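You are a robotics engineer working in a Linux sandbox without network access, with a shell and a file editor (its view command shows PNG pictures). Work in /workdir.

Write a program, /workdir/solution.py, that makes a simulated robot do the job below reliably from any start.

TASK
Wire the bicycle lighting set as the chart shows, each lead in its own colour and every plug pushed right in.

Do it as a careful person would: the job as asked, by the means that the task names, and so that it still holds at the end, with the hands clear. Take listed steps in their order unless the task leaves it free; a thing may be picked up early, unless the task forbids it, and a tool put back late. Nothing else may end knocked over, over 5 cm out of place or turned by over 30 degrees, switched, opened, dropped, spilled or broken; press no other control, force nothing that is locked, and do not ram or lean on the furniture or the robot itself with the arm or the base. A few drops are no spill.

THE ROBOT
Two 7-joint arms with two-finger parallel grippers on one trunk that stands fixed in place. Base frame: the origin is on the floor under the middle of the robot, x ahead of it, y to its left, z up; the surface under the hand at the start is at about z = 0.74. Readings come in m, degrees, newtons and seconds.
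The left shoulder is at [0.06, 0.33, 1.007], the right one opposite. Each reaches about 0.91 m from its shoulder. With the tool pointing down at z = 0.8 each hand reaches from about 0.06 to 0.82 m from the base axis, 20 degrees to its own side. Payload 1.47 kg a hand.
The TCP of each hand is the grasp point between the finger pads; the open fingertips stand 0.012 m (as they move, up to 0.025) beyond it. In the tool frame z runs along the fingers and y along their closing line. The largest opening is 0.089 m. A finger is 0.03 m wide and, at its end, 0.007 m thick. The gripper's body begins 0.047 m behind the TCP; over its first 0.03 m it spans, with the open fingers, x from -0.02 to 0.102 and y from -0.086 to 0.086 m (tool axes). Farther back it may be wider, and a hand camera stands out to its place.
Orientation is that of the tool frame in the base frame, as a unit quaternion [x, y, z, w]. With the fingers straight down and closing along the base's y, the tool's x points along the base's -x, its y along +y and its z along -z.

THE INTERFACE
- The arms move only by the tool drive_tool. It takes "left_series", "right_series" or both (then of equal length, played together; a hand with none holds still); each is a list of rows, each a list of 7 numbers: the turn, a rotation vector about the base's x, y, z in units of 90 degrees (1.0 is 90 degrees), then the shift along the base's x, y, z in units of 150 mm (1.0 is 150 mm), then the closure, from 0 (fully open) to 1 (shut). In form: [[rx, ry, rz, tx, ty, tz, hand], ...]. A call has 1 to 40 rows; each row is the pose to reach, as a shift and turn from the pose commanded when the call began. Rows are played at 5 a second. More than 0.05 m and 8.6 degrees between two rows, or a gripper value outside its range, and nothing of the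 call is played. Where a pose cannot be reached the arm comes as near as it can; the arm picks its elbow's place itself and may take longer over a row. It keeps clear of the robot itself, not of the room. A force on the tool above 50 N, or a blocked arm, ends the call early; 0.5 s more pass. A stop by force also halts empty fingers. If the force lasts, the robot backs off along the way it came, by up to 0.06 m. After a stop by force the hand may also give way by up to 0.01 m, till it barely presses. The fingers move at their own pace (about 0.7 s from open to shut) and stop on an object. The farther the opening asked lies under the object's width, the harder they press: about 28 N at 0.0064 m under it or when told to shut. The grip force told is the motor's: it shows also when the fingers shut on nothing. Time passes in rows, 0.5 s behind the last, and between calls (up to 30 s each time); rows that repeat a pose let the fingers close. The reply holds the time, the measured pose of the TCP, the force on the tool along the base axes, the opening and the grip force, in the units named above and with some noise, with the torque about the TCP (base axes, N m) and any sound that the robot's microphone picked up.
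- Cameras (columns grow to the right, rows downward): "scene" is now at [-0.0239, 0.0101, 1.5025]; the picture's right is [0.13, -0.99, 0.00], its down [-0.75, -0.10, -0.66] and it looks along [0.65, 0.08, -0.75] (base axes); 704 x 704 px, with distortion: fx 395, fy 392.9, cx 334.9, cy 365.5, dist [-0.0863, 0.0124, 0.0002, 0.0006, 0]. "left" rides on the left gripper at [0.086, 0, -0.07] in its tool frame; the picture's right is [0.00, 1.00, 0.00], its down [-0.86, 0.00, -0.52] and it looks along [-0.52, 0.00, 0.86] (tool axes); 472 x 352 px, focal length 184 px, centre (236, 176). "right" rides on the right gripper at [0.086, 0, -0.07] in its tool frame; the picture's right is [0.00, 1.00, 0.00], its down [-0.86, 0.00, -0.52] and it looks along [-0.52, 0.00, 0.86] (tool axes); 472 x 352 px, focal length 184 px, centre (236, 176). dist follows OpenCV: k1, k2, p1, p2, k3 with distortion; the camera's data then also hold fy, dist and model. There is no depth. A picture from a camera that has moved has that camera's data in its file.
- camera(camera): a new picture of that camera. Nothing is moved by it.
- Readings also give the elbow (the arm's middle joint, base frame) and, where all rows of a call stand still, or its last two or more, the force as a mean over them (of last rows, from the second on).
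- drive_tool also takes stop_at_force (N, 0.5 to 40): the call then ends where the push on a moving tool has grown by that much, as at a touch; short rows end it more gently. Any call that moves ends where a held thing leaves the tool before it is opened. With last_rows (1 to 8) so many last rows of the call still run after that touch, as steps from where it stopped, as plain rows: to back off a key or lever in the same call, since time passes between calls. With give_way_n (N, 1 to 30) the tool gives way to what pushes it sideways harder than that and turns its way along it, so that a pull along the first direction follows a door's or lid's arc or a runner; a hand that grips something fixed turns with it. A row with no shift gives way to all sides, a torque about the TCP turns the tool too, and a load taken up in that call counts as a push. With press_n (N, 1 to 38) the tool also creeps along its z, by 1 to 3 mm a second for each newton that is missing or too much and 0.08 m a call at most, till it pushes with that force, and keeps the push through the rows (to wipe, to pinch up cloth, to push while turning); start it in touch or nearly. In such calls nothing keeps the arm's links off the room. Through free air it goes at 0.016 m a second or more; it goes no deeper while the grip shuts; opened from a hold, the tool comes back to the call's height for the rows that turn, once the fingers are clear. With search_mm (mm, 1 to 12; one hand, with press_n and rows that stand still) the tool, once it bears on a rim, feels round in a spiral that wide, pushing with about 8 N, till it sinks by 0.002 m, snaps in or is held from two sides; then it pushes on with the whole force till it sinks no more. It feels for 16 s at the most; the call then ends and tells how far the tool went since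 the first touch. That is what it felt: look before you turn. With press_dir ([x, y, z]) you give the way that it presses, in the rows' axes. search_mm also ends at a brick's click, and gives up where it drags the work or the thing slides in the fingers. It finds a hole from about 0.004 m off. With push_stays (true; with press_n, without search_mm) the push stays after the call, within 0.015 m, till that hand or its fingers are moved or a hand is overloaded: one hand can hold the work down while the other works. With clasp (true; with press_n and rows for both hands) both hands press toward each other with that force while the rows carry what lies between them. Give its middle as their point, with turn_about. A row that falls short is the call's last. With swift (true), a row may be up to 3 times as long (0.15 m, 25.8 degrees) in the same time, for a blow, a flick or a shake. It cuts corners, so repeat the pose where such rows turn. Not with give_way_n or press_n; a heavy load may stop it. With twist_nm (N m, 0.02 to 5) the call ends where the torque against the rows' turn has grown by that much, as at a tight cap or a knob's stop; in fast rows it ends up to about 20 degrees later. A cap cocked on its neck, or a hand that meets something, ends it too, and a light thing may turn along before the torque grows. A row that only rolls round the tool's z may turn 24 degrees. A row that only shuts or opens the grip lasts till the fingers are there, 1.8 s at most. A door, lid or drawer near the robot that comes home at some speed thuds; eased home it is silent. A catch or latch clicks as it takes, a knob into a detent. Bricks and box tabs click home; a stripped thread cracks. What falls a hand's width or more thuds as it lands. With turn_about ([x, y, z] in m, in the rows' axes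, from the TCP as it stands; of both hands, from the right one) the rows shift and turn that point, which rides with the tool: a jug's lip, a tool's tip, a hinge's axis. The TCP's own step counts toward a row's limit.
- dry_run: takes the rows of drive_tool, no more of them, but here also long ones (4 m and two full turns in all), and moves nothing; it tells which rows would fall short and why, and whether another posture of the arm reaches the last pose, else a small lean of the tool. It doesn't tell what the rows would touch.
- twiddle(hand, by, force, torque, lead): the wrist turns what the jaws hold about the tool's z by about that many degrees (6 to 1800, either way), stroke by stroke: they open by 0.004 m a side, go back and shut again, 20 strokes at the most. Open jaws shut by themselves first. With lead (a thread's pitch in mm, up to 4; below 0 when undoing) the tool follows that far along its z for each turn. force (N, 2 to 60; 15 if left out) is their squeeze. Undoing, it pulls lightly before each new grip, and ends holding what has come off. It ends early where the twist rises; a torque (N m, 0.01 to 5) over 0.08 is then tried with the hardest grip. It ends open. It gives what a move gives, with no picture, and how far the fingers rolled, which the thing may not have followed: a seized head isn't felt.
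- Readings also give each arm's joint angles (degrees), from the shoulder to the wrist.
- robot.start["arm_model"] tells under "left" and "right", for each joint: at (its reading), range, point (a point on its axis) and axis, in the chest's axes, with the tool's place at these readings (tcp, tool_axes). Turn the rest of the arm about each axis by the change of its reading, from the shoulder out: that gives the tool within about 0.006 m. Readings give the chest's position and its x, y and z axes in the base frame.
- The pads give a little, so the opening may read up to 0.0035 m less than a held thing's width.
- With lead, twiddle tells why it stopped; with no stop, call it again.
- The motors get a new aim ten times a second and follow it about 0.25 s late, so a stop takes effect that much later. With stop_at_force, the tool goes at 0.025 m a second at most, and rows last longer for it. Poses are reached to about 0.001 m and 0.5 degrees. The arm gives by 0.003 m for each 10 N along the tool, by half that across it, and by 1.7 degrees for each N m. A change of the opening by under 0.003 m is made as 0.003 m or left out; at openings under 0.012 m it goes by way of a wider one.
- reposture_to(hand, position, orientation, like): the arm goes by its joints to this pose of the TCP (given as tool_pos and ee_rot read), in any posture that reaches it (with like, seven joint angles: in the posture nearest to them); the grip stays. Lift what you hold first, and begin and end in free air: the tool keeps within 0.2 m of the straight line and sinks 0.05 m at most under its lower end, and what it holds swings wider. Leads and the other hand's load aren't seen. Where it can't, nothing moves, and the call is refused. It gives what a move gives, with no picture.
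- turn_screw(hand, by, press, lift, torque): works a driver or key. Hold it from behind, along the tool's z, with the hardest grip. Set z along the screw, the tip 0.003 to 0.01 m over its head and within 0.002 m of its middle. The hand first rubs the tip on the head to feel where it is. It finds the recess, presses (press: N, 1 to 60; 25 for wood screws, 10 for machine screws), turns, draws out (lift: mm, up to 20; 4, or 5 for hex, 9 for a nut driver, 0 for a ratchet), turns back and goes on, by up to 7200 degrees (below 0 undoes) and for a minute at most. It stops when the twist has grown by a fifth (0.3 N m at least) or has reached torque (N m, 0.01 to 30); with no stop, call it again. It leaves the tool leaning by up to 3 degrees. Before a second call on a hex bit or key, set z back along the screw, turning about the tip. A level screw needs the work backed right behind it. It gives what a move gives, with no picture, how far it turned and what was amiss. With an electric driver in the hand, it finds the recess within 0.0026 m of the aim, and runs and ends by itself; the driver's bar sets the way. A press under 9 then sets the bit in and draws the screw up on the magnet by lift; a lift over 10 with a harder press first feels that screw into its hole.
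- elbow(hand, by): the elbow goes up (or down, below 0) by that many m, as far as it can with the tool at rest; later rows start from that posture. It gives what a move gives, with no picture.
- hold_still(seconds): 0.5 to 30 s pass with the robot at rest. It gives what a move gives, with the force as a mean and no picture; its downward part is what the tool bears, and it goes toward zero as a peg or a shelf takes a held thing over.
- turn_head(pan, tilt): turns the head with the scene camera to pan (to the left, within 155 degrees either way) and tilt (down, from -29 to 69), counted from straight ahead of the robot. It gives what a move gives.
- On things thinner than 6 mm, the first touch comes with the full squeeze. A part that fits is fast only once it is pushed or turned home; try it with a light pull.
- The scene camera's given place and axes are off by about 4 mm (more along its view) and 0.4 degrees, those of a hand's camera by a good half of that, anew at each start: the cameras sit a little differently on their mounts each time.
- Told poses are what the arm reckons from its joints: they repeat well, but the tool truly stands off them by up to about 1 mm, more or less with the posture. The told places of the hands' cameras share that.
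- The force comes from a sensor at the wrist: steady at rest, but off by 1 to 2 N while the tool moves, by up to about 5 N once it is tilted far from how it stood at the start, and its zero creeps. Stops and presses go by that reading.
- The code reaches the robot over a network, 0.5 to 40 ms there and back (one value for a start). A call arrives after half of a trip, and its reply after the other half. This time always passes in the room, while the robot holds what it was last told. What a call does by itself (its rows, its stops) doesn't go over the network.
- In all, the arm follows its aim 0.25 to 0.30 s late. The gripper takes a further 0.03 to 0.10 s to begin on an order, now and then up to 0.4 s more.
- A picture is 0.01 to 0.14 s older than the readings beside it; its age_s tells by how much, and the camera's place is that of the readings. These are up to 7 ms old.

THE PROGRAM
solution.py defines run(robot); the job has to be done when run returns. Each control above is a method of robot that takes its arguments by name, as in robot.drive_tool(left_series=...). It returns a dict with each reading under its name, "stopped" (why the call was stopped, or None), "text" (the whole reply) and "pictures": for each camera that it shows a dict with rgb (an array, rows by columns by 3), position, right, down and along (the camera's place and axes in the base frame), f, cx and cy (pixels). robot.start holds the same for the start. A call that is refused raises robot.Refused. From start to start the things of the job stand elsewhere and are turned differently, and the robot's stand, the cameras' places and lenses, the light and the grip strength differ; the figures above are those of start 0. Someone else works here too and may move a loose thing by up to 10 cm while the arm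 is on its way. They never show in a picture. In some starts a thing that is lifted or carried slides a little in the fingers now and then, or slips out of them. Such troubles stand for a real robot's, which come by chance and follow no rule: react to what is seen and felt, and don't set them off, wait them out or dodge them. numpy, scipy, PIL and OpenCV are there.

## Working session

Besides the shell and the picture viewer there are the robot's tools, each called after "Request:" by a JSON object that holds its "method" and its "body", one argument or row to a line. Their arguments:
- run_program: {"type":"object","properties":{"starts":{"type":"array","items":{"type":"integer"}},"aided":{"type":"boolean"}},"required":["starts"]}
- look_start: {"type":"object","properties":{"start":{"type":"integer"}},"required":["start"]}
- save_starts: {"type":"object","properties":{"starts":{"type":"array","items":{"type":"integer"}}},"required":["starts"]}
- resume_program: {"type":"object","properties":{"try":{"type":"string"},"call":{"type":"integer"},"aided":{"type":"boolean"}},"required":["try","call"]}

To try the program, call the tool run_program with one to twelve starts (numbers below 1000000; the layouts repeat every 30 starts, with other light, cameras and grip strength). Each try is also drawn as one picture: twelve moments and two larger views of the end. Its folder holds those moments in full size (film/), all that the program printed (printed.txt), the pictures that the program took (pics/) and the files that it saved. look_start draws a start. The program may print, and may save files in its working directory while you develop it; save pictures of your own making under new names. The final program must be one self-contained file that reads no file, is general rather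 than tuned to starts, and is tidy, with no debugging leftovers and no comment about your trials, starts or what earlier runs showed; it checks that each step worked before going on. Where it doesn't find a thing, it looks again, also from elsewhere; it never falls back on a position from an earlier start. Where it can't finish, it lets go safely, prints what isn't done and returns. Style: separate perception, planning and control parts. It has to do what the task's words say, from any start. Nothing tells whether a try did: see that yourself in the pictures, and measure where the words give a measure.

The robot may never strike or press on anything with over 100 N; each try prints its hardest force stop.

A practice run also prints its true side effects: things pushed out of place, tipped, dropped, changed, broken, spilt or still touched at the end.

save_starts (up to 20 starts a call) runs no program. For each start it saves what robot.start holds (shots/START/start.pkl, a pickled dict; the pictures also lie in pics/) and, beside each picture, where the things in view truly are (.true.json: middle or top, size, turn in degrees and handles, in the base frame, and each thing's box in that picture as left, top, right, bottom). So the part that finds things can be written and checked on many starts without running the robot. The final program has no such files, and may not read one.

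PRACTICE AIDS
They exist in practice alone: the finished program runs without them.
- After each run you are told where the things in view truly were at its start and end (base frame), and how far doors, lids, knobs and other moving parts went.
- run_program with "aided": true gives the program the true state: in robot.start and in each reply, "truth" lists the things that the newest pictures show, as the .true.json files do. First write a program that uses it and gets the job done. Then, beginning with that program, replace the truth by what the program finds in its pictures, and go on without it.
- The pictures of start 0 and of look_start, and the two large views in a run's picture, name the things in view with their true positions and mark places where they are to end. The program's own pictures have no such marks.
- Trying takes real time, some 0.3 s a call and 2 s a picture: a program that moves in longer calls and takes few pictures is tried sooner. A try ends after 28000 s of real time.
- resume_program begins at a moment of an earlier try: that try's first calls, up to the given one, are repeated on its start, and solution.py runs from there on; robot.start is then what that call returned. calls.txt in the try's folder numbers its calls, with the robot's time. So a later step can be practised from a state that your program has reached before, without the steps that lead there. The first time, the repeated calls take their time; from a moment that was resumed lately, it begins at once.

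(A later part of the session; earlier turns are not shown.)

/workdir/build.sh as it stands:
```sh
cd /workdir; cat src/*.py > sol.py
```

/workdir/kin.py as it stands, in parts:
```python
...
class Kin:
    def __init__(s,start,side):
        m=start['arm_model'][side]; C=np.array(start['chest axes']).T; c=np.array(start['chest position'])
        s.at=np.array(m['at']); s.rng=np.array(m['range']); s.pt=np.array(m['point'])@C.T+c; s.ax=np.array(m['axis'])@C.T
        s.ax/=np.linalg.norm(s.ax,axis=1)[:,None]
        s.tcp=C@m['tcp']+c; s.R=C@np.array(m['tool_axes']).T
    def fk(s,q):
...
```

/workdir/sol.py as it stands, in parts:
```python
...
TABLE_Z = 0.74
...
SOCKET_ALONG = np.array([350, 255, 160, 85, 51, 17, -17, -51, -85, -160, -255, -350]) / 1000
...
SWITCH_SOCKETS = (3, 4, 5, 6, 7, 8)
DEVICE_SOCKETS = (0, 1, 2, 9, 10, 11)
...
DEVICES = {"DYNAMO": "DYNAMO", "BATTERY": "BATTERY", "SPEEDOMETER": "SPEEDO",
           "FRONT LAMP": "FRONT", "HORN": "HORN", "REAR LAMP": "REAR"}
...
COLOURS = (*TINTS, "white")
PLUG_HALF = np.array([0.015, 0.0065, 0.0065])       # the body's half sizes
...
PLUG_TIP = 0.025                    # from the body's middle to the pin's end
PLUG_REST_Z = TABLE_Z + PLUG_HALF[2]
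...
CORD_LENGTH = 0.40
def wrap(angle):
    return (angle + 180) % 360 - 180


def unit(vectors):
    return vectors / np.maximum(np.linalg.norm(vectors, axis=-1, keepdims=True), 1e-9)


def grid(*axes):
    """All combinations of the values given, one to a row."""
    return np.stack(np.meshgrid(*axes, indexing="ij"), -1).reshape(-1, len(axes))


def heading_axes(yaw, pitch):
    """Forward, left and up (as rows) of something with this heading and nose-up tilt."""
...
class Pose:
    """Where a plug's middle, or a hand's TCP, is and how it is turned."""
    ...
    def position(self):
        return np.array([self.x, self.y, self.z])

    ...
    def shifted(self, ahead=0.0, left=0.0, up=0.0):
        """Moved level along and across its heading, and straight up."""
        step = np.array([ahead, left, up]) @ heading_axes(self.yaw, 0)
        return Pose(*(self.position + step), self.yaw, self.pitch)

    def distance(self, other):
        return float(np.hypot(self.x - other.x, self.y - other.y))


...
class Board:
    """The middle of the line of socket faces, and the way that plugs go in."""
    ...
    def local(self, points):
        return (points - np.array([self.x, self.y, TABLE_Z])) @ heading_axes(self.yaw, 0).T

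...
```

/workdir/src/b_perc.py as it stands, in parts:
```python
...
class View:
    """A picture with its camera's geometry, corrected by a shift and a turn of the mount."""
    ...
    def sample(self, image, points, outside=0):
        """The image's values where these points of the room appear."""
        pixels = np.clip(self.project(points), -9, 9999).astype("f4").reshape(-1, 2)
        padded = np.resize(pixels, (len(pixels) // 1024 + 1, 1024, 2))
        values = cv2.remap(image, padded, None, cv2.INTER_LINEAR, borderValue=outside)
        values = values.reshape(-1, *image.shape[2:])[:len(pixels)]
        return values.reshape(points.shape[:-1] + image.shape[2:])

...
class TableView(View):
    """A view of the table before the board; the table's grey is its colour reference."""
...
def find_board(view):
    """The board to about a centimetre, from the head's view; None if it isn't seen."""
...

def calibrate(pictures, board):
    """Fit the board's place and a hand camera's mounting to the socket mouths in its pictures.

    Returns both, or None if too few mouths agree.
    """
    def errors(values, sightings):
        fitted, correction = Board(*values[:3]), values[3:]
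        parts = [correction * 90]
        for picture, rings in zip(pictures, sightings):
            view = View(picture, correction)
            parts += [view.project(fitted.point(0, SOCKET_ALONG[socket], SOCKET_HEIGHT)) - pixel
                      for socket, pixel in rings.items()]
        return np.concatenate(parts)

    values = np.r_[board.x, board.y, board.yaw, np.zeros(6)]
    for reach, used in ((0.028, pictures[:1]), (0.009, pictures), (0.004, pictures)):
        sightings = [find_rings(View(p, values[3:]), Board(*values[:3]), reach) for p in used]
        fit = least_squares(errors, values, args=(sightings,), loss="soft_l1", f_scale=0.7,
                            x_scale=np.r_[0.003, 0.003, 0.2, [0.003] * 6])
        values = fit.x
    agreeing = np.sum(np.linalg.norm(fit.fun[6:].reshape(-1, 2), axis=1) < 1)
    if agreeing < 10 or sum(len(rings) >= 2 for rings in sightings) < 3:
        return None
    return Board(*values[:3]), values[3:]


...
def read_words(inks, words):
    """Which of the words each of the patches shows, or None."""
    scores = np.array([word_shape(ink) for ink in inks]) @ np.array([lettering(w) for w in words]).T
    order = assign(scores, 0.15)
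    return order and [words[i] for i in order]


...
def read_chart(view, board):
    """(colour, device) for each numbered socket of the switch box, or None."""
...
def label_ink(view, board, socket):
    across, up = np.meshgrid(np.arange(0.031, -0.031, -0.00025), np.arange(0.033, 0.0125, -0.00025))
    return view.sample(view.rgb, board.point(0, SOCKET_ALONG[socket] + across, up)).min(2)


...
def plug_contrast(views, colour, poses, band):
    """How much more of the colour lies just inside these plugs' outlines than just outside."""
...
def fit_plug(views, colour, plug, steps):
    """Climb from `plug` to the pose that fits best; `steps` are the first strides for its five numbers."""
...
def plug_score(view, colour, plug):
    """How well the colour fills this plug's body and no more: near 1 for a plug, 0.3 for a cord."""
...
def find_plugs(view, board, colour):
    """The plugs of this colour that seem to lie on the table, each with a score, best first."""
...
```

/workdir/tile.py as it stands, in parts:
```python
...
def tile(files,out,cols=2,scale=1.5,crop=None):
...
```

```bash
cd /workdir && cat >> src/b_perc.py <<'EOF'
def measure_plug(views, colour, rough):
    """A plug's pose from several views; level on the table unless it plainly lies on something."""
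    level = fit_plug(views, colour, rough, (0.002, 0.002, 0, 4, 0))
    free = fit_plug(views, colour, level, (0.001, 0.001, 0.0015, 2, 4))
    raised = free.z - PLUG_REST_Z + PLUG_HALF[0] * abs(np.sin(np.radians(free.pitch))) > 0.0025
    return free if raised and free.z > PLUG_REST_Z else level


def slide_plug(views, colour, plug, direction, shifts):
    """Of these shifts along a direction, the one at which the plug fits best."""
    trials = plug.numbers + shifts[:, None] * np.r_[direction, 0, 0]
    return float(shifts[plug_contrast(views, colour, trials, 0).argmax()])


def seating_gap(view, colour, seat):
    """How far the plug in a socket stands out from its seat; None if no such plug is there."""
    gap = slide_plug([view], colour, seat, -seat.axes[0], np.arange(-0.004, 0.013, 0.00025))
    return gap if plug_score(view, colour, seat.shifted(ahead=-gap)) > 0.4 else None


LANE_AHEAD = np.arange(-0.075, 0.0751, 0.001)


def cords_beside(views, plug):
    """For each place of LANE_AHEAD, how high above the table cords lie where the fingers go."""
    beside = np.arange(0.009, 0.0205, 0.001)
    heights = np.arange(0.002, 0.045, 0.002)
    spots = grid(LANE_AHEAD, np.r_[-beside, beside], heights)
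    points = spots @ heading_axes(plug.yaw, 0) + (plug.x, plug.y, TABLE_Z)
    filled = np.min([view.sample(view.leads, points, outside=1) for view in views], 0) > 0.4
    filled = filled.reshape(len(LANE_AHEAD), -1, len(heights))
    middles = (filled * heights).sum(2) / np.maximum(filled.sum(2), 1)
    return np.sort(middles, 1)[:, -3]


EOF
cat > src/c_plan.py <<'EOF'
# ============================================================================
# Planning
# ============================================================================

SIDES = {"left": 1, "right": -1}
HAND_PITCH = 6                      # the hand leans back by this much on a level plug
GRIP_BACK = 0.0065                  # so that the fingers end short of the socket's face
FINGER_LENGTH = 0.025               # beyond the TCP, with the fingers nearly shut
FINGER_HALF_WIDTH = 0.015
CARRY_HEIGHT = 0.07
TRAVEL_Z = 0.93

# Corners of the hand (ahead, left, up from the TCP) that must stay off the board.
HAND_CORNERS = np.vstack([grid((-0.024, 0.024), (-0.03, 0.03), [-FINGER_LENGTH]),
                          grid((-0.025, 0.025), (-0.066, 0.066), [0.06]),
                          grid([-0.106], (-0.022, 0.022), [0.06])])


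def tool_rotation(numbers):
    """The tool frame, as a matrix, of hands with these poses."""
    return np.swapaxes(heading_axes(numbers[..., 3], numbers[..., 4]), -1, -2) * (-1, 1, -1)


@dataclass(frozen=True)
class Grip:
    """Where a held plug is in the hand: its offset in the hand's axes, its tilt against them."""
    ahead: float
    up: float
    pitch: float
    backwards: bool = False

    @classmethod
    def between(cls, hand, plug):
        ahead, _, up = hand.axes @ (plug.position - hand.position)
        backwards = abs(wrap(plug.yaw - hand.yaw)) > 90
        return cls(ahead, up, (-plug.pitch if backwards else plug.pitch) - hand.pitch, backwards)

    def plug(self, hand):
        held = Pose(*(hand.position + (self.ahead, 0, self.up) @ hand.axes),
                    hand.yaw, hand.pitch + self.pitch)
        return turned_round(held) if self.backwards else held

    def hand(self, plug):
        plug = turned_round(plug) if self.backwards else plug
        hand = replace(plug, pitch=plug.pitch - self.pitch)
        return Pose(*(plug.position - (self.ahead, 0, self.up) @ hand.axes), hand.yaw, hand.pitch)


def turned_round(pose):
    return replace(pose, yaw=wrap(pose.yaw + 180), pitch=-pose.pitch)


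def grasp_pose(plug, backwards=False, clearance=0.0012):
    """The hand's pose for taking a plug; the fingertips stay `clearance` above what it lies on."""
    plug = turned_round(plug) if backwards else plug
    pitch = HAND_PITCH + float(np.clip(plug.pitch, -15, 12))
    tips = plug.position - (GRIP_BACK - 0.003) * plug.axes[0]
    lowest = FINGER_HALF_WIDTH * abs(np.sin(np.radians(pitch)))
    tips[2] = max(tips[2] - 0.0037, TABLE_Z + clearance + lowest)
    return Pose(*(tips + FINGER_LENGTH * heading_axes(plug.yaw, pitch)[2]), plug.yaw, pitch)


def overreach(board, hand):
    """How far a hand in this pose would stand into the board; below 0 when it is clear."""
    return float(board.local(hand.position + HAND_CORNERS @ hand.axes)[:, 0].max())


def backed_off(board, hand, margin=0.012):
    """The same pose, moved away from the board as far as is needed."""
    back = max(overreach(board, hand) + margin, 0)
    return Pose(*(hand.position - back * heading_axes(board.yaw, 0)[0]), hand.yaw, hand.pitch)


class Kinematics:
    """Which postures take an arm's hand to a pose.

    The wrist rolls a little less than a full turn, and its gap lies near the heading of
    the sockets.  So there are two ranges of headings, one on each side of the gap, and a
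    plug has to be taken and put in the same range.
    """

    SWIVELS = np.array([-30, -5, 20, 45, 65])

    def __init__(self, start, side):
        model, chest = start["arm_model"][side], np.array(start["chest axes"])
        self.sign = SIDES[side]
        self.readings, self.limits = np.array(model["at"]), np.array(model["range"])
        self.points = np.array(model["point"]) @ chest + start["chest position"]
        self.joint_axes = unit(np.array(model["axis"]) @ chest)
        self.tcp = np.array(model["tcp"]) @ chest + start["chest position"]
        self.tool = (np.array(model["tool_axes"]) @ chest).T

    def forward(self, joints):
        turn, shift = np.tile(np.eye(3), (len(joints), 1, 1)), np.zeros((len(joints), 3))
        points, axes = [], []
        for point, axis, angle in zip(self.points, self.joint_axes, (joints - self.readings).T):
            points.append(turn @ point + shift)
            axes.append(turn @ axis)
            turn = turn @ Rotation.from_rotvec(angle[:, None] * axis, degrees=True).as_matrix()
            shift = points[-1] - turn @ point
        return turn @ self.tcp + shift, turn @ self.tool, np.stack(points, 1), np.stack(axes, 1)

    def inverse(self, numbers, swivel):
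        """Joint angles with the third one given, and whether they reach the poses."""
        reach = numbers[:, :2] - self.points[0, :2]
        bearing = np.degrees(np.arctan2(reach[:, 1], reach[:, 0]))
        joints = np.array([0, 25, 0, 110, 0, 55, -180]) + np.outer(swivel, (-0.8, 0, 1, 0, -0.4, 0, 0.4))
        joints[:, 0] -= self.sign * bearing
        joints[:, 6] += self.sign * (numbers[:, 3] - bearing)
        wanted = tool_rotation(numbers)
        for _ in range(20):
            tcp, tool, points, axes = self.forward(joints)
            twist = Rotation.from_matrix(wanted @ np.swapaxes(tool, 1, 2)).as_rotvec()
            error = np.c_[numbers[:, :3] - tcp, 0.3 * twist]
            rates = np.concatenate([np.cross(axes, tcp[:, None] - points), 0.3 * axes], 2)
            rates[:, 2] = 0
            normal = np.swapaxes(rates, 1, 2) @ rates + 1e-4 * np.eye(6)
            step = (rates @ np.linalg.solve(normal, error[..., None]))[..., 0]
            joints += np.degrees(step) * 0.3 / np.maximum(abs(step).max(1, keepdims=True), 0.3)
        return joints, abs(error).max(1) < 5e-4

    def postures(self, hands):
        """For each pose and each range: the strain of the best posture (inf if none), and its joints."""
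        numbers = np.repeat([hand.numbers for hand in hands], len(self.SWIVELS), 0)
        joints, reached = self.inverse(numbers, np.tile(self.SWIVELS, len(hands)))
        joints = joints.reshape(len(hands), 1, -1, 7) + np.array([[0] * 7, [0] * 6 + [360]])[:, None]
        room = np.minimum(joints - self.limits[:, 0], self.limits[:, 1] - joints).min(-1)
        strain = abs(joints[..., 2] - 15) / 100 + np.clip(1 - room / 20, 0, 1)
        strain[(room < 4) | ~reached.reshape(len(hands), 1, -1)] = np.inf
        best = strain.argmin(2)[..., None, None]
        return strain.min(2), np.take_along_axis(joints, best, 2)[:, :, 0]


@dataclass(frozen=True)
class Carrier:
    """An arm, and the range of its wrist that it works in."""
    side: str
    wrist: int


CARRIERS = [Carrier(side, wrist) for side in SIDES for wrist in (0, 1)]


@dataclass(frozen=True)
class Move:
    """Take a plug to its socket or, where no arm can do so at once, to a resting place."""
    carrier: Carrier
    backwards: bool = False
    rest: Pose = None


def loop_cover(board, sockets, plug):
    """Whether a lead that hangs between these sockets will lie over or round this plug."""
    depth, along, _ = board.local(plug.position)
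    ends = SOCKET_ALONG[list(sockets)]
    slack = np.sqrt(CORD_LENGTH ** 2 - np.ptp(ends) ** 2) / 2
    return ends.min() - 0.03 < along < ends.max() + 0.03 and depth > -0.05 - 0.9 * slack


def lead_order(board, wiring, loose):
    """The order of the leads in which the fewest loose plugs are fenced in or swept aside."""
    def harm(first, later):
        places = [board.local(plug.position)[1] for plug in loose[first]]
        places += list(SOCKET_ALONG[list(wiring[first])])
        return sum(loop_cover(board, wiring[first], plug)
                   + 0.2 * (min(places) < board.local(plug.position)[1] < max(places))
                   for plug in loose[later])

    harms = {pair: harm(*pair) for pair in itertools.permutations(loose, 2)}
    return min(itertools.permutations(loose),
               key=lambda order: sum(harms[pair] for pair in itertools.combinations(order, 2)))


def pair_up(board, plugs, sockets):
    """(plug, socket) pairs that leave the cord uncrossed, the leading end first."""
    plugs = sorted(plugs, key=lambda plug: -board.local(plug.position)[1])
    places = [board.local(plug.position)[1] for plug in plugs]
    sockets = sorted(sockets)
    if len(plugs) < len(sockets):
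        return [(plugs[0], min(sockets, key=lambda s: abs(SOCKET_ALONG[s] - places[0])))]
    pairs = list(zip(plugs, sockets))
    return pairs if np.mean(places) < np.mean(SOCKET_ALONG[sockets]) else pairs[::-1]


class Planner:
    """Chooses the arm for a plug, and resting places for it."""

    def __init__(self, kinematics, board):
        self.kinematics, self.board = kinematics, board
        self.to_sockets = self.strains([grasp_pose(board.seat(socket)).shifted(ahead=0.012)
                                        for socket in range(len(SOCKET_ALONG))])
        places = grid(np.arange(-0.27, -0.09, 0.025), np.arange(-0.48, 0.49, 0.04), (-50, -25, 0, 25, 50))
        self.rests = [board.pose(depth, along, PLUG_HALF[2], turn) for depth, along, turn in places]
        self.to_rests = self.strains([grasp_pose(rest) for rest in self.rests])

    def strains(self, hands):
        """The strain of each of CARRIERS in each of these poses."""
        return np.hstack([self.kinematics[side].postures(hands)[0] for side in SIDES])

    def taking(self, plug, backwards=False):
        hand = grasp_pose(plug, backwards)
        if overreach(self.board, hand) > 0:
            return np.full(len(CARRIERS), np.inf)
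        return self.strains([hand, hand.shifted(ahead=0.02, up=0.07)]).max(0)

    def rest_costs(self, plug, socket, scene, tether):
        """For each resting place: the detour, the clutter there, and the strain of going on."""
        numbers = np.array([rest.numbers for rest in self.rests])
        spots = grid(np.arange(-0.04, 0.036, 0.003), np.arange(-0.027, 0.028, 0.003), [-0.004])
        points = numbers[:, None, :3] + spots @ heading_axes(numbers[:, 3], 0)
        clutter = np.mean(scene.sample(scene.leads, points) > 0.25, 1)
        costs = 25 * clutter + abs(numbers[:, 3] - self.board.yaw) / 150
        for end in (plug, self.board.seat(socket)):
            costs += 2 * np.linalg.norm(numbers[:, :3] - end.position, axis=1)
        if tether is not None:
            span = np.linalg.norm(numbers[:, :3] - self.board.seat(tether).position, axis=1)
            costs[(span > 0.8 * CORD_LENGTH) | (span < 0.07)] += 20
        onward = (3 * self.to_rests + self.to_sockets[socket]).min(1)
        return costs + np.minimum(onward, 10)

    def resting_place(self, carrier, plug, socket, scene, tether):
        costs = self.rest_costs(plug, socket, scene, tether) + self.to_rests[:, CARRIERS.index(carrier)]
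        return self.rests[costs.argmin()], float(costs.min())

    def moves(self, plug, socket, scene, tether):
        """The possible next moves of a plug, best first."""
        options = []
        for carrier, taking, putting in zip(CARRIERS, self.taking(plug), self.to_sockets[socket]):
            options.append((taking + putting, Move(carrier)))
            if np.isfinite(taking):
                rest, cost = self.resting_place(carrier, plug, socket, scene, tether)
                options.append((3 + taking + cost, Move(carrier, rest=rest)))
        rest = self.board.pose(-0.2, self.board.local(plug.position)[1], PLUG_HALF[2])
        for carrier, taking in zip(CARRIERS, self.taking(plug, backwards=True)):
            options.append((40 + taking, Move(carrier, True, replace(rest, yaw=plug.yaw))))
        return [move for cost, move in sorted(options, key=lambda o: o[0]) if np.isfinite(cost)]


def lookouts(board, hand):
    """Hand poses that show a plug from above and from both sides before it is gripped."""
    level = replace(hand, pitch=HAND_PITCH)
    return [backed_off(board, pose) for pose in (
        replace(hand, pitch=0).shifted(ahead=0.055, up=0.085),
        level.shifted(ahead=0.015, left=0.045, up=0.06),
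        level.shifted(ahead=0.015, left=-0.045, up=0.06))]


def carry_path(board, start, end):
    """Hand poses from one place to another, above the leads and away from the board."""
    (depth0, along0, _), (depth1, along1, _) = board.local(start.position), board.local(end.position)
    height = CARRY_HEIGHT + FINGER_LENGTH
    lane = -min(0.04 + 0.35 * abs(along1 - along0), 0.2)
    path = []
    for part in (0, 0.25, 0.8, 1):
        depth = depth0 + part * (depth1 - depth0)
        place = board.point(min(depth, lane) if 0 < part < 1 else depth,
                            along0 + part * (along1 - along0), height)
        angles = start.numbers[3:] + part * (end.numbers[3:] - start.numbers[3:])
        pose = Pose(*place, *angles)
        path.append(backed_off(board, pose) if 0 < part < 1 else pose)
    return path + [end]


def way_in(board, plug, cords, backwards):
    """Hand poses that bring the open fingers down round a plug, the last being the grasp.

    The fingertips stay above cords that lie flat.  A cord that lies across the plug is
    first pushed off it by fingers that come down beyond the cord and slide along.
    """
    def highest(middle):
        return cords[abs(LANE_AHEAD - middle) <= FINGER_HALF_WIDTH + 0.001].max()

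    grip = -0.004
    if highest(grip) == 0:
        return [grasp_pose(plug, backwards)]
    hand = grasp_pose(plug, backwards, clearance=0.0042)
    if highest(grip) < 0.0065 or backwards:
        return [hand]
    ways = [(abs(landing) + 0.012 * (landing > 0), landing, 0.026 if landing < 0 else -0.012)
            for landing in np.arange(-0.044, 0.056, 0.002) if highest(grip + landing) < 0.0065]
    for _, landing, beyond in sorted(ways):
        path = [hand.shifted(ahead=landing), hand.shifted(ahead=beyond), hand]
        if max(overreach(board, pose) for pose in path) < 0:
            return path
    return [hand]


EOF
cat > src/d_ctrl.py <<'EOF'
# ============================================================================
# Control
# ============================================================================

FULL_OPENING = 0.089
PICK_OPENING = 0.024
RELEASE_OPENING = 0.021


class Setback(Exception):
    """A step didn't work; the job goes on with a fresh look."""


class Arm:
    """One arm with its gripper and camera."""

    def __init__(self, robot, side):
        self.robot, self.side = robot, side
        self.kinematics = Kinematics(robot.start, side)
        self.reply = robot.start
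        self.closure = 0.0
        self.heading = 0.0
        self.parked = False
        self.board = self.correction = None     # as this arm measures them
        self.grip = None

    def reading(self, name):
        return np.array(self.reply[f"{self.side}_{name}"])

    @property
    def pose(self):
        forward = -Rotation.from_quat(self.reading("ee_rot")).as_matrix()[:, 0]
        yaw = np.degrees(np.arctan2(forward[1], forward[0]))
        return Pose(*self.reading("tool_pos"), self.heading + wrap(yaw - self.heading),
                    np.degrees(np.arcsin(forward[2])))

    @property
    def opening(self):
        return float(self.reading("grip_width"))

    @property
    def heard_snap(self):
        return "snap" in str(self.reply.get("heard"))

    def picture(self):
        return self.robot.camera(camera=self.side)["pictures"][self.side]

    def look(self):
        return TableView(self.picture(), self.board, self.correction)

    def drive(self, rows, **options):
        self.parked = False
        rows = [[*map(float, row), self.closure] for row in rows]
        self.reply = self.robot.drive_tool(**{f"{self.side}_series": rows}, **options)
        return not self.reply["stopped"]

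    def rows(self, steps):
        """Rows that lead from the present pose through these poses."""
        turns = Rotation.from_matrix(tool_rotation(steps)) * Rotation.from_quat(self.reading("ee_rot")).inv()
        return np.c_[turns.as_rotvec(degrees=True) / 90, (steps[:, :3] - self.pose.position) / 0.15]

    def steps(self, path, stride, turn=7):
        steps, here = [], self.pose.numbers
        for there in (pose.numbers for pose in path):
            way = there - here
            count = int(max(np.linalg.norm(way[:3]) / stride, np.linalg.norm(way[3:]) / turn)) + 1
            steps += list(here + np.outer(np.arange(1, count + 1) / count, way))
            here = there
        return np.array(steps)

    def follow(self, *path, stride=0.03, guard=None):
        """Go through these poses; with a guard, a push of so many newtons stops the hand."""
        steps = self.steps(path, stride)
        options = {"stop_at_force": guard} if guard else {}
        for part in np.array_split(steps, len(steps) // 24 + 1):
            rows = list(self.rows(part))
            done = self.drive(rows + [rows[-1]] * 2, **options)
            self.heading = part[-1, 3]
            if not done:
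                return False
        return np.linalg.norm(self.pose.position - path[-1].position) < 0.004

    def go(self, *path, **options):
        if not self.follow(*path, **options):
            raise Setback(f"the {self.side} hand didn't get through ({self.reply['stopped']})")

    def settle(self, pose):
        """Take out what is left of the way to a pose that has nearly been reached."""
        if np.linalg.norm(self.pose.position - pose.position) > 0.0004:
            self.follow(pose)

    def can_follow(self, *path):
        rows = [[*map(float, row), self.closure] for row in self.rows(self.steps(path, 0.08, 20)[:40])]
        return not any("short" in key for key in self.robot.dry_run(**{f"{self.side}_series": rows}))

    def set_opening(self, opening):
        self.closure = 1 - opening / FULL_OPENING
        self.drive(np.zeros((2, 6)))

    def press(self, direction, force, seconds, **options):
        self.drive(np.zeros((int(5 * seconds), 6)), press_n=force,
                   press_dir=[float(part) for part in direction], **options)

    def push_along(self, direction):
        return float(-self.reading("wrist_force") @ direction)

    def travel(self, pose, wrist=None):
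        """Swing through free air to a pose, into the posture that suits it."""
        strains, joints = self.kinematics.postures([pose])
        if wrist is None or np.isinf(strains[0, wrist]):
            wrist = strains[0].argmin()
        self.swing(pose, joints[0, wrist])

    def swing(self, pose, joints):
        self.parked = False
        self.reply = self.robot.reposture_to(
            hand=self.side, position=pose.position.tolist(), like=joints.tolist(),
            orientation=Rotation.from_matrix(tool_rotation(pose.numbers)).as_quat().tolist())
        self.heading = pose.yaw
        if self.reply["stopped"]:
            raise Setback(f"the {self.side} arm was stopped ({self.reply['stopped']})")

    def rise(self):
        if self.pose.z < TRAVEL_Z - 0.01:
            low = replace(self.pose, z=max(self.pose.z, TABLE_Z + 0.12))
            high = backed_off(self.board, replace(self.pose, z=TRAVEL_Z), margin=0.06)
            self.follow(low, high)

    def park(self):
        """Stand beside the table's end, out of the head's view of it."""
        if not self.parked:
            self.rise()
            sign = SIDES[self.side]
            pose = Pose(0.44, 0.6 * sign, 0.96, 65 * sign, HAND_PITCH)
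            self.swing(pose, self.kinematics.inverse(pose.numbers[None], np.array([45]))[0][0])
            self.parked = True

    def approach(self, pose, wrist=None):
        """From wherever the hand is to a pose near the board, coming from above."""
        self.rise()
        self.travel(backed_off(self.board, replace(pose, z=max(pose.z, TRAVEL_Z)), margin=0.06), wrist)
        self.go(pose)


EOF
cat > src/e_job.py <<'EOF'
class Job:
    """The whole task, step by step."""

    # Poses for measuring the sockets: along, depth, height, turn outward, pitch.
    SURVEY_POSES = ((0.26, -0.12, 0.10, 10, 30), (0.20, -0.09, 0.085, -10, 12),
                    (0.10, -0.09, 0.085, 50, 12), (0.05, -0.05, 0.085, 0, 12))
    MOST_MOVES = 60

    def __init__(self, robot):
        self.robot = robot
        self.arms = {side: Arm(robot, side) for side in SIDES}
        self.board = self.head_correction = self.planner = self.scene = None
        self.wiring = {}                # colour: its two sockets
        self.seated = set()
        self.setbacks = dict.fromkeys(COLOURS, 0)

    # ---- learning the set ----

    def head_picture(self):
        for arm in self.arms.values():
            arm.park()
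        return self.robot.camera(camera="scene")["pictures"]["scene"]

    def read_set(self):
        for pan, tilt in ((0, 48), (0, 36), (15, 44), (-15, 44)):
            self.robot.turn_head(pan=pan, tilt=tilt)
            view = View(self.head_picture())
            rough = find_board(view)
            chart = rough and read_chart(view, rough)
            if chart:
                break
        else:
            raise Setback("the board and its chart couldn't be made out")
        labels = self.measure_sockets(rough)
        self.board = Board(*np.mean([(a.board.x, a.board.y, a.board.yaw) for a in self.arms.values()], 0))
        self.head_correction = np.r_[view.axes @ (self.board.x - rough.x, self.board.y - rough.y, 0), 0, 0, 0]
        self.planner = Planner({side: arm.kinematics for side, arm in self.arms.items()}, self.board)
        for number, (socket, (colour, device)) in enumerate(zip(SWITCH_SOCKETS, chart), 1):
            self.wiring[colour] = (socket, DEVICE_SOCKETS[labels.index(DEVICES[device])])
            print(f"chart: {number} - {colour} - {device}")

    def measure_sockets(self, rough):
        """Each arm measures its half of the board; returns the devices' labels from left to right."""
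        for nearer in (0, 0.015, -0.02):
            inks = []
            for arm, sockets in zip(self.arms.values(), (DEVICE_SOCKETS[:3], DEVICE_SOCKETS[3:])):
                sign, arm.board, pictures = SIDES[arm.side], rough, []
                for along, depth, height, turn, pitch in self.SURVEY_POSES:
                    pose = rough.pose(depth + nearer, sign * (along - nearer), height, sign * turn, pitch)
                    pose = backed_off(rough, pose, margin=0.025)
                    if not pictures or not arm.can_follow(pose):
                        arm.approach(pose)
                    else:
                        arm.go(pose)
                    pictures.append(arm.picture())
                arm.park()
                measured = calibrate(pictures, rough)
                if measured is None:
                    break
                arm.board, arm.correction = measured
                inks += [label_ink(View(pictures[0], arm.correction), arm.board, s) for s in sockets]
            else:
                labels = read_words(inks, list(DEVICES.values()))
                if labels:
                    return labels
        raise Setback("the sockets and their labels couldn't be made out")

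    # ---- choosing what to do ----

    def open_sockets(self, colour):
        return [socket for socket in self.wiring[colour] if socket not in self.seated]

    def tether(self, colour):
        return next((socket for socket in self.wiring[colour] if socket in self.seated), None)

    def loose_plugs(self):
        """The plugs on the table, by colour, as the head sees them."""
        self.scene = TableView(self.head_picture(), self.board, self.head_correction)
        loose = {}
        for colour in self.wiring:
            wanted = len(self.open_sockets(colour))
            found = find_plugs(self.scene, self.board, colour)[:wanted] if wanted else []
            plugs = [plug for score, plug in found if score > 0.3]
            if plugs:
                loose[colour] = plugs
        return loose

    def next_plug(self, loose):
        order = lead_order(self.board, self.wiring, loose)
        colour = min(order, key=lambda c: (self.setbacks[c] // 3, self.tether(c) is None))
        pairs = pair_up(self.board, loose[colour], self.open_sockets(colour))
        return colour, *pairs[self.setbacks[colour] // 2 % len(pairs)]

    # ---- one plug ----

    def sight(self, arm, colour, expected):
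        """The plug of this colour that the hand's camera shows nearest to where it is expected."""
        view = arm.look()
        found = [plug for score, plug in find_plugs(view, arm.board, colour)
                 if score > 0.45 and plug.distance(expected) < 0.14]
        if not found:
            raise Setback(f"the {colour} plug isn't where it was seen")
        return view, min(found, key=expected.distance)

    def move_plug(self, colour, plug, socket):
        refused = set()
        for _ in range(5):
            moves = [move for move in self.planner.moves(plug, socket, self.scene, self.tether(colour))
                     if (move.carrier, move.rest is None) not in refused]
            if not moves:
                break
            move = moves[0]
            arm = self.arms[move.carrier.side]
            for other in self.arms.values():
                if other is not arm:
                    other.park()
            arm.set_opening(PICK_OPENING)
            arm.approach(lookouts(arm.board, grasp_pose(plug, move.backwards))[0], move.carrier.wrist)
            expected = plug
            view, plug = self.sight(arm, colour, expected)
            if plug.distance(expected) > 0.025 or abs(wrap(plug.yaw - expected.yaw)) > 25:
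                continue
            hand = grasp_pose(plug, move.backwards)
            goal = grasp_pose(move.rest or arm.board.seat(socket).shifted(ahead=0.01), move.backwards)
            if not arm.can_follow(*lookouts(arm.board, hand)[1:], hand, *carry_path(arm.board, hand, goal)):
                refused.add((move.carrier, move.rest is None))
                continue
            self.pick(arm, colour, plug, view, move.backwards)
            try:
                if move.rest:
                    self.put_down(arm, move.rest)
                else:
                    self.plug_in(arm, colour, socket)
            except Setback:
                if arm.grip and arm.opening > 0.008 and not move.rest:
                    held = arm.grip.plug(arm.pose)
                    self.put_down(arm, self.planner.resting_place(
                        move.carrier, held, socket, self.scene, self.tether(colour))[0])
                raise
            return
        raise Setback(f"no arm can take the {colour} plug as it lies")

    def pick(self, arm, colour, rough, top_view, backwards):
        views = [top_view]
        for pose in lookouts(arm.board, grasp_pose(rough, backwards))[1:]:
            arm.go(pose)
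            views.append(arm.look())
        plug = measure_plug(views, colour, rough)
        if min(plug_score(view, colour, plug) for view in views) < 0.3:
            raise Setback(f"the {colour} plug has moved")
        landing, *slides = way_in(arm.board, plug, cords_beside(views, plug), backwards)
        arm.go(landing.shifted(up=0.05), landing.shifted(up=0.02))
        arm.go(landing, *slides, stride=0.005, guard=6)
        view = arm.look()
        plug = fit_plug([view], colour, plug, (0.002, 0.002, 0, 3, 0))
        offset = arm.pose.axes @ (plug.position - arm.pose.position)
        if plug_score(view, colour, plug) < 0.3 or abs(offset[1]) > 0.005:
            raise Setback(f"the {colour} plug isn't between the fingers")
        arm.set_opening(0)
        arm.grip = Grip.between(arm.pose, plug)
        if not 0.0095 < arm.opening < 0.015:
            raise Setback(f"the fingers didn't shut on the {colour} plug alone")

    def carry(self, arm, goal):
        arm.go(*carry_path(arm.board, arm.pose, goal), guard=5)
        if arm.opening < 0.008:
            raise Setback("the plug slipped out of the fingers")

    def put_down(self, arm, rest):
        hand = arm.grip.hand(rest)
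        self.carry(arm, hand.shifted(up=0.012))
        arm.follow(hand.shifted(up=0.001), stride=0.003, guard=4)
        self.release(arm)

    def release(self, arm):
        arm.set_opening(RELEASE_OPENING)
        arm.grip = None
        arm.follow(arm.pose.shifted(up=0.02), arm.pose.shifted(up=0.06), stride=0.02)

    def plug_in(self, arm, colour, socket):
        seat = arm.board.seat(socket)
        inward, pin = seat.axes[0], PLUG_TIP - PLUG_HALF[0]
        arm.look()
        self.carry(arm, arm.grip.hand(seat.shifted(ahead=-pin - 0.012)))
        arm.look()
        for options in ({}, {"search_mm": 6}):
            ready = arm.grip.hand(seat.shifted(ahead=-pin - 0.004, up=0.0005))
            arm.follow(ready)
            arm.settle(ready)
            if self.push_home(arm, seat, **options):
                break
            arm.follow(arm.pose.shifted(ahead=-0.012))
        else:
            raise Setback(f"the {colour} plug didn't go in")
        self.release(arm)
        gap = seating_gap(arm.look(), colour, seat)
        if gap is None:
            raise Setback(f"the {colour} plug didn't stay in")
        self.seated.add(socket)
        print(f"{colour} plug is in")

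    def push_home(self, arm, seat, **options):
        """Push until the plug snaps in, then take the load off; returns whether it did."""
        inward = seat.axes[0]
        idle = arm.push_along(inward)
        for force, seconds in ((10, 1.6), (32, 3), (38, 3)):
            arm.press(inward, force, seconds, **options)
            options = {}
            if arm.heard_snap:
                break
        snapped = arm.heard_snap
        for _ in range(5):
            load = arm.push_along(inward) - idle
            if load < 2.5:
                break
            arm.drive([np.r_[0, 0, 0, -inward * load * 0.0003 / 0.15]] * 3)
        return snapped

    # ---- the whole ----

    def inspect(self):
        """Look at every plug that should be in; those that aren't count as open again."""
        for arm in self.arms.values():
            sockets = [s for s in sorted(self.seated) if SOCKET_ALONG[s] * SIDES[arm.side] > 0]
            for socket in sockets:
                colour = next(c for c, ends in self.wiring.items() if socket in ends)
                seat = arm.board.seat(socket)
                pose = grasp_pose(seat).shifted(ahead=-0.01, up=0.06)
                if arm.parked or not arm.can_follow(pose):
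                    arm.approach(pose)
                else:
                    arm.go(pose)
                gap = seating_gap(arm.look(), colour, seat)
                if gap is None:
                    self.seated.discard(socket)
            arm.park()

    def let_go(self):
        for arm in self.arms.values():
            if arm.closure == 1:
                if arm.opening > 0.003:
                    arm.follow(replace(arm.pose, z=min(arm.pose.z, TABLE_Z + 0.035)), stride=0.005, guard=4)
                self.release(arm)

    def work(self):
        self.read_set()
        for _ in range(self.MOST_MOVES):
            if len(self.seated) == len(SOCKET_ALONG):
                self.inspect()
                if len(self.seated) == len(SOCKET_ALONG):
                    return
            loose = self.loose_plugs()
            if not loose:
                return
            colour, plug, socket = self.next_plug(loose)
            try:
                self.move_plug(colour, plug, socket)
            except (Setback, self.robot.Refused) as setback:
                print(f"trying again: {setback}")
                self.setbacks[colour] += 1
                self.let_go()


def run(robot):
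    job = Job(robot)
    try:
        job.work()
    except (Setback, robot.Refused) as setback:
        print(f"stopped: {setback}")
        job.let_go()
    undone = [colour for colour in job.wiring if job.open_sockets(colour)]
    print("all leads are in" if job.wiring and not undone else f"not done: {', '.join(undone) or 'all leads'}")
EOF
sh build.sh; cat > dev.py <<'EOF'
"""Dev wrapper: logs calls and perception results of sol.py to dbg.txt / log.pkl"""
import sys,pickle,time,traceback,builtins,importlib.util,shutil,os
import numpy as np
def fmt(x):
    n=type(x).__name__
    if n=='Pose': return f'({x.x*1000:.1f},{x.y*1000:.1f},{x.z*1000:.1f} y{x.yaw:.1f} p{x.pitch:.1f})'
    if n=='Grip': return f'Grip({x.ahead*1000:.1f},{x.up*1000:.1f},p{x.pitch:.1f}{" back" if x.backwards else ""})'
    if n=='Move': return f'Move({x.carrier.side}{x.carrier.wrist}{" back" if x.backwards else ""} {fmt(x.rest) if x.rest else "direct"})'
    if n=='Board': return f'Board({x.x*1000:.1f},{x.y*1000:.1f},{x.yaw:.2f})'
    if n=='Arm': return x.side
    if n in('View','TableView'): return f'V{getattr(x,"idx","")}'
    if isinstance(x,(float,np.floating)): return f'{x:.4g}'
    if isinstance(x,np.ndarray): return np.array2string(x,precision=4,suppress_small=True,max_line_width=300) if x.size<10 else f'arr{x.shape}'
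    if isinstance(x,dict): return 'pic' if 'rgb' in x else '{'+', '.join(f'{k}:{fmt(v)}' for k,v in x.items())+'}'
    if isinstance(x,(list,tuple)): return '['+', '.join(fmt(v) for v in x[:6])+']'
    if n in('Job','Planner'): return ''
    return str(x)
class Proxy:
    def __init__(s,robot,out): s.r=robot; s.out=out; s.start=robot.start; s.Refused=robot.Refused; s.n=0; s.pics=[]; s.last=robot.start; s.truth=None
    def __getattr__(s,name):
        f=getattr(s.r,name)
        def call(**kw):
            s.n+=1
            try: r=f(**kw)
            except s.Refused as e: s.out(f'  #{s.n} {name} REFUSED {e}'); raise
            if name=='camera':
                c=kw['camera']; p=r['pictures'][c]; p['idx']=s.n; s.truth=r.get('truth') or []
                s.pics.append((s.n,c,{k:v for k,v in p.items() if k!='rgb'},{k:v for k,v in s.last.items() if k not in('pictures','text','truth','arm_model')},s.truth))
                s.out(f'  #{s.n} cam {c}')
            elif name=='dry_run': s.out(f'  #{s.n} dry',[(k,str(v)[:200]) for k,v in r.items() if 'short' in k])
            else:
                s.last=r; side=kw.get('hand') or ('left' if 'left_series' in kw else 'right')
                opts={k:(np.round(v).tolist() if k=='like' else v) for k,v in kw.items() if k in('stop_at_force','press_n','search_mm','like')}
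                s.out(f'  #{s.n} t{r["t"]:.0f} {name[:5]} {side[0]} {opts or ""} p',(np.array(r[side+'_tool_pos'])*1000).round(1).tolist(),'F',r[side+'_wrist_force'],'w',round(r[side+'_grip_width']*1000,1),'J',np.round(r[side+'_joint angles']).astype(int)[[0,1,2,6]].tolist(),r.get('heard') or '',r['stopped'] or '')
            return r
        return call
def run(robot,hook=None):
    shutil.copy('/workdir/sol.py','sol_used.py')
    spec=importlib.util.spec_from_file_location('sol','sol_used.py'); sol=importlib.util.module_from_spec(spec); sys.modules['sol']=sol; spec.loader.exec_module(sol)
    f=open('dbg.txt','w'); out=lambda *a:print(*a,file=f,flush=True)
    P=Proxy(robot,out); recs=[]
    def pr(*a):
        out('>>>',*a)
        if not str(a[0]).startswith('chart') and 'plug is in' not in str(a[0]): print(f'#{P.n}',*a)
    sol.print=pr
    def trace(owner,name,before=False,extra=None):
        if not hasattr(owner,name): return
        fn=getattr(owner,name)
        def w(*a,**k):
            if before: out(f'{name}',fmt(list(a)))
            r=fn(*a,**k)
            if not before: out(f'{name}',fmt(list(a)),'->',fmt(r),extra(a,r) if extra else '')
            return r
        setattr(owner,name,w)
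    def tr(colour,p):
        T=[t for t in P.truth or [] if t['name']==colour+' plug']
        if not T or p is None: return ''
        t=min(T,key=lambda t:np.linalg.norm(t['centre']-p.position)); return f'TRUTH err {((p.position-t["centre"])@p.axes.T*1000).round(1)} yaw {t["yaw"]+90} tilt {t["tilt"]} z {t["centre"][2]}'
    vi=sol.View.__init__
    def vinit(s,p,*a): vi(s,p,*a); s.idx=p.get('idx')
    sol.View.__init__=vinit
    for n in('calibrate','lead_order','seating_gap','way_in','held_shift','find_cord'): trace(sol,n)
    trace(sol,'measure_plug',extra=lambda a,r:tr(a[1],r))
    trace(sol,'cords_beside',extra=lambda a,r:''.join('.' if h==0 else str(min(9,int(h*500))) for h in r[::2]))
    trace(sol.Planner,'moves')
    for n in('move_plug','pick','plug_in','put_down','inspect','let_go','reseat','pull_cord'): trace(sol.Job,n,True)
    for n in('loose_plugs','sight','push_home'): trace(sol.Job,n)
    job=[]; ji=sol.Job.__init__
    def jinit(s,r): ji(s,r); job.append(s)
    sol.Job.__init__=jinit
    c=sol.Job.carry
    def carry(s,arm,goal,*a,**k): out('carry',fmt(arm.grip),fmt(goal)); recs.append((P.n,arm.side,tuple(vars(arm.grip).values()))); return c(s,arm,goal,*a,**k)
    sol.Job.carry=carry
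    if hook: hook(sol,P,out)
    t=time.time()
    try: sol.run(P)
    except Exception: out(traceback.format_exc()); traceback.print_exc()
    J=job[0]; cal={k:(tuple(vars(a.board).values()) if a.board else None,a.correction) for k,a in J.arms.items()}
    cal['scene']=(tuple(vars(J.board).values()) if J.board else None,J.head_correction)
    pickle.dump(dict(pics=P.pics,cal=cal,grips=recs),open('log.pkl','wb')); print('calls',P.n,'real',round(time.time()-t),'sim',P.last['t'])
EOF
cat > solution.py <<'EOF'
import sys; sys.path.insert(0,'/workdir')
import dev
def run(robot): dev.run(robot)
EOF
cat > t3.py <<'EOF'
import pickle,time
from sol import *
np.set_printoptions(precision=2,suppress=True,linewidth=200)
st=pickle.load(open('shots/0/start.pkl','rb')); K={s:Kinematics(st,s) for s in SIDES}
for b in (Board(.61,.05,0),Board(.71,0,0),Board(.66,-.1,0)):
    t=time.time(); P=Planner(K,b); print(time.time()-t); print(P.to_sockets.T)
for s,sg in SIDES.items():
    print(K[s].inverse(Pose(0.44,0.6*sg,0.96,65*sg,6).numbers[None],np.array([45])))
print(grasp_pose(Pose(0.5,0,PLUG_REST_Z,0)))
EOF
python t3.py
```

```text
1.5303826332092285
[[0.5  0.3  0.05 0.05 0.05 0.05 0.05 0.05 0.05 0.05  inf  inf]
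 [0.49 1.08  inf  inf  inf  inf  inf  inf  inf  inf  inf  inf]
 [ inf  inf  inf 0.05 0.05 0.05 0.05 0.05 0.05 0.05 0.05 0.3 ]
 [ inf  inf  inf  inf  inf  inf  inf  inf  inf  inf  inf 1.11]]
1.2032883167266846
[[0.46 0.3  0.05 0.05 0.05 0.05 0.05 0.05  inf  inf  inf  inf]
 [0.79  inf  inf  inf  inf  inf  inf  inf  inf  inf  inf  inf]
 [ inf  inf  inf  inf 0.05 0.05 0.05 0.05 0.05 0.05 0.3  0.46]
 [ inf  inf  inf  inf  inf  inf  inf  inf  inf  inf  inf 0.79]]
1.6953551769256592
[[0.3  0.05 0.05 0.05 0.05 0.05 0.05  inf  inf  inf  inf  inf]
 [ inf  inf  inf  inf  inf  inf  inf  inf  inf  inf  inf  inf]
 [ inf  inf 0.05 0.05 0.05 0.05 0.05 0.05 0.05 0.3  0.44 0.64]
 [ inf  inf  inf  inf  inf  inf  inf  inf  inf  inf 0.74 0.45]]
(array([[ -80.24,   -5.45,   45.  ,  123.83,    1.08,   54.83, -150.77]]), array([ True]))
(array([[ -80.23,   -5.43,   45.  ,  123.8 ,    1.05,   54.84, -150.75]]), array([ True]))
Pose(x=np.float64(0.4938867884183087), y=np.float64(0.0), z=np.float64(0.7676630473842068), yaw=0, pitch=6.0)
```

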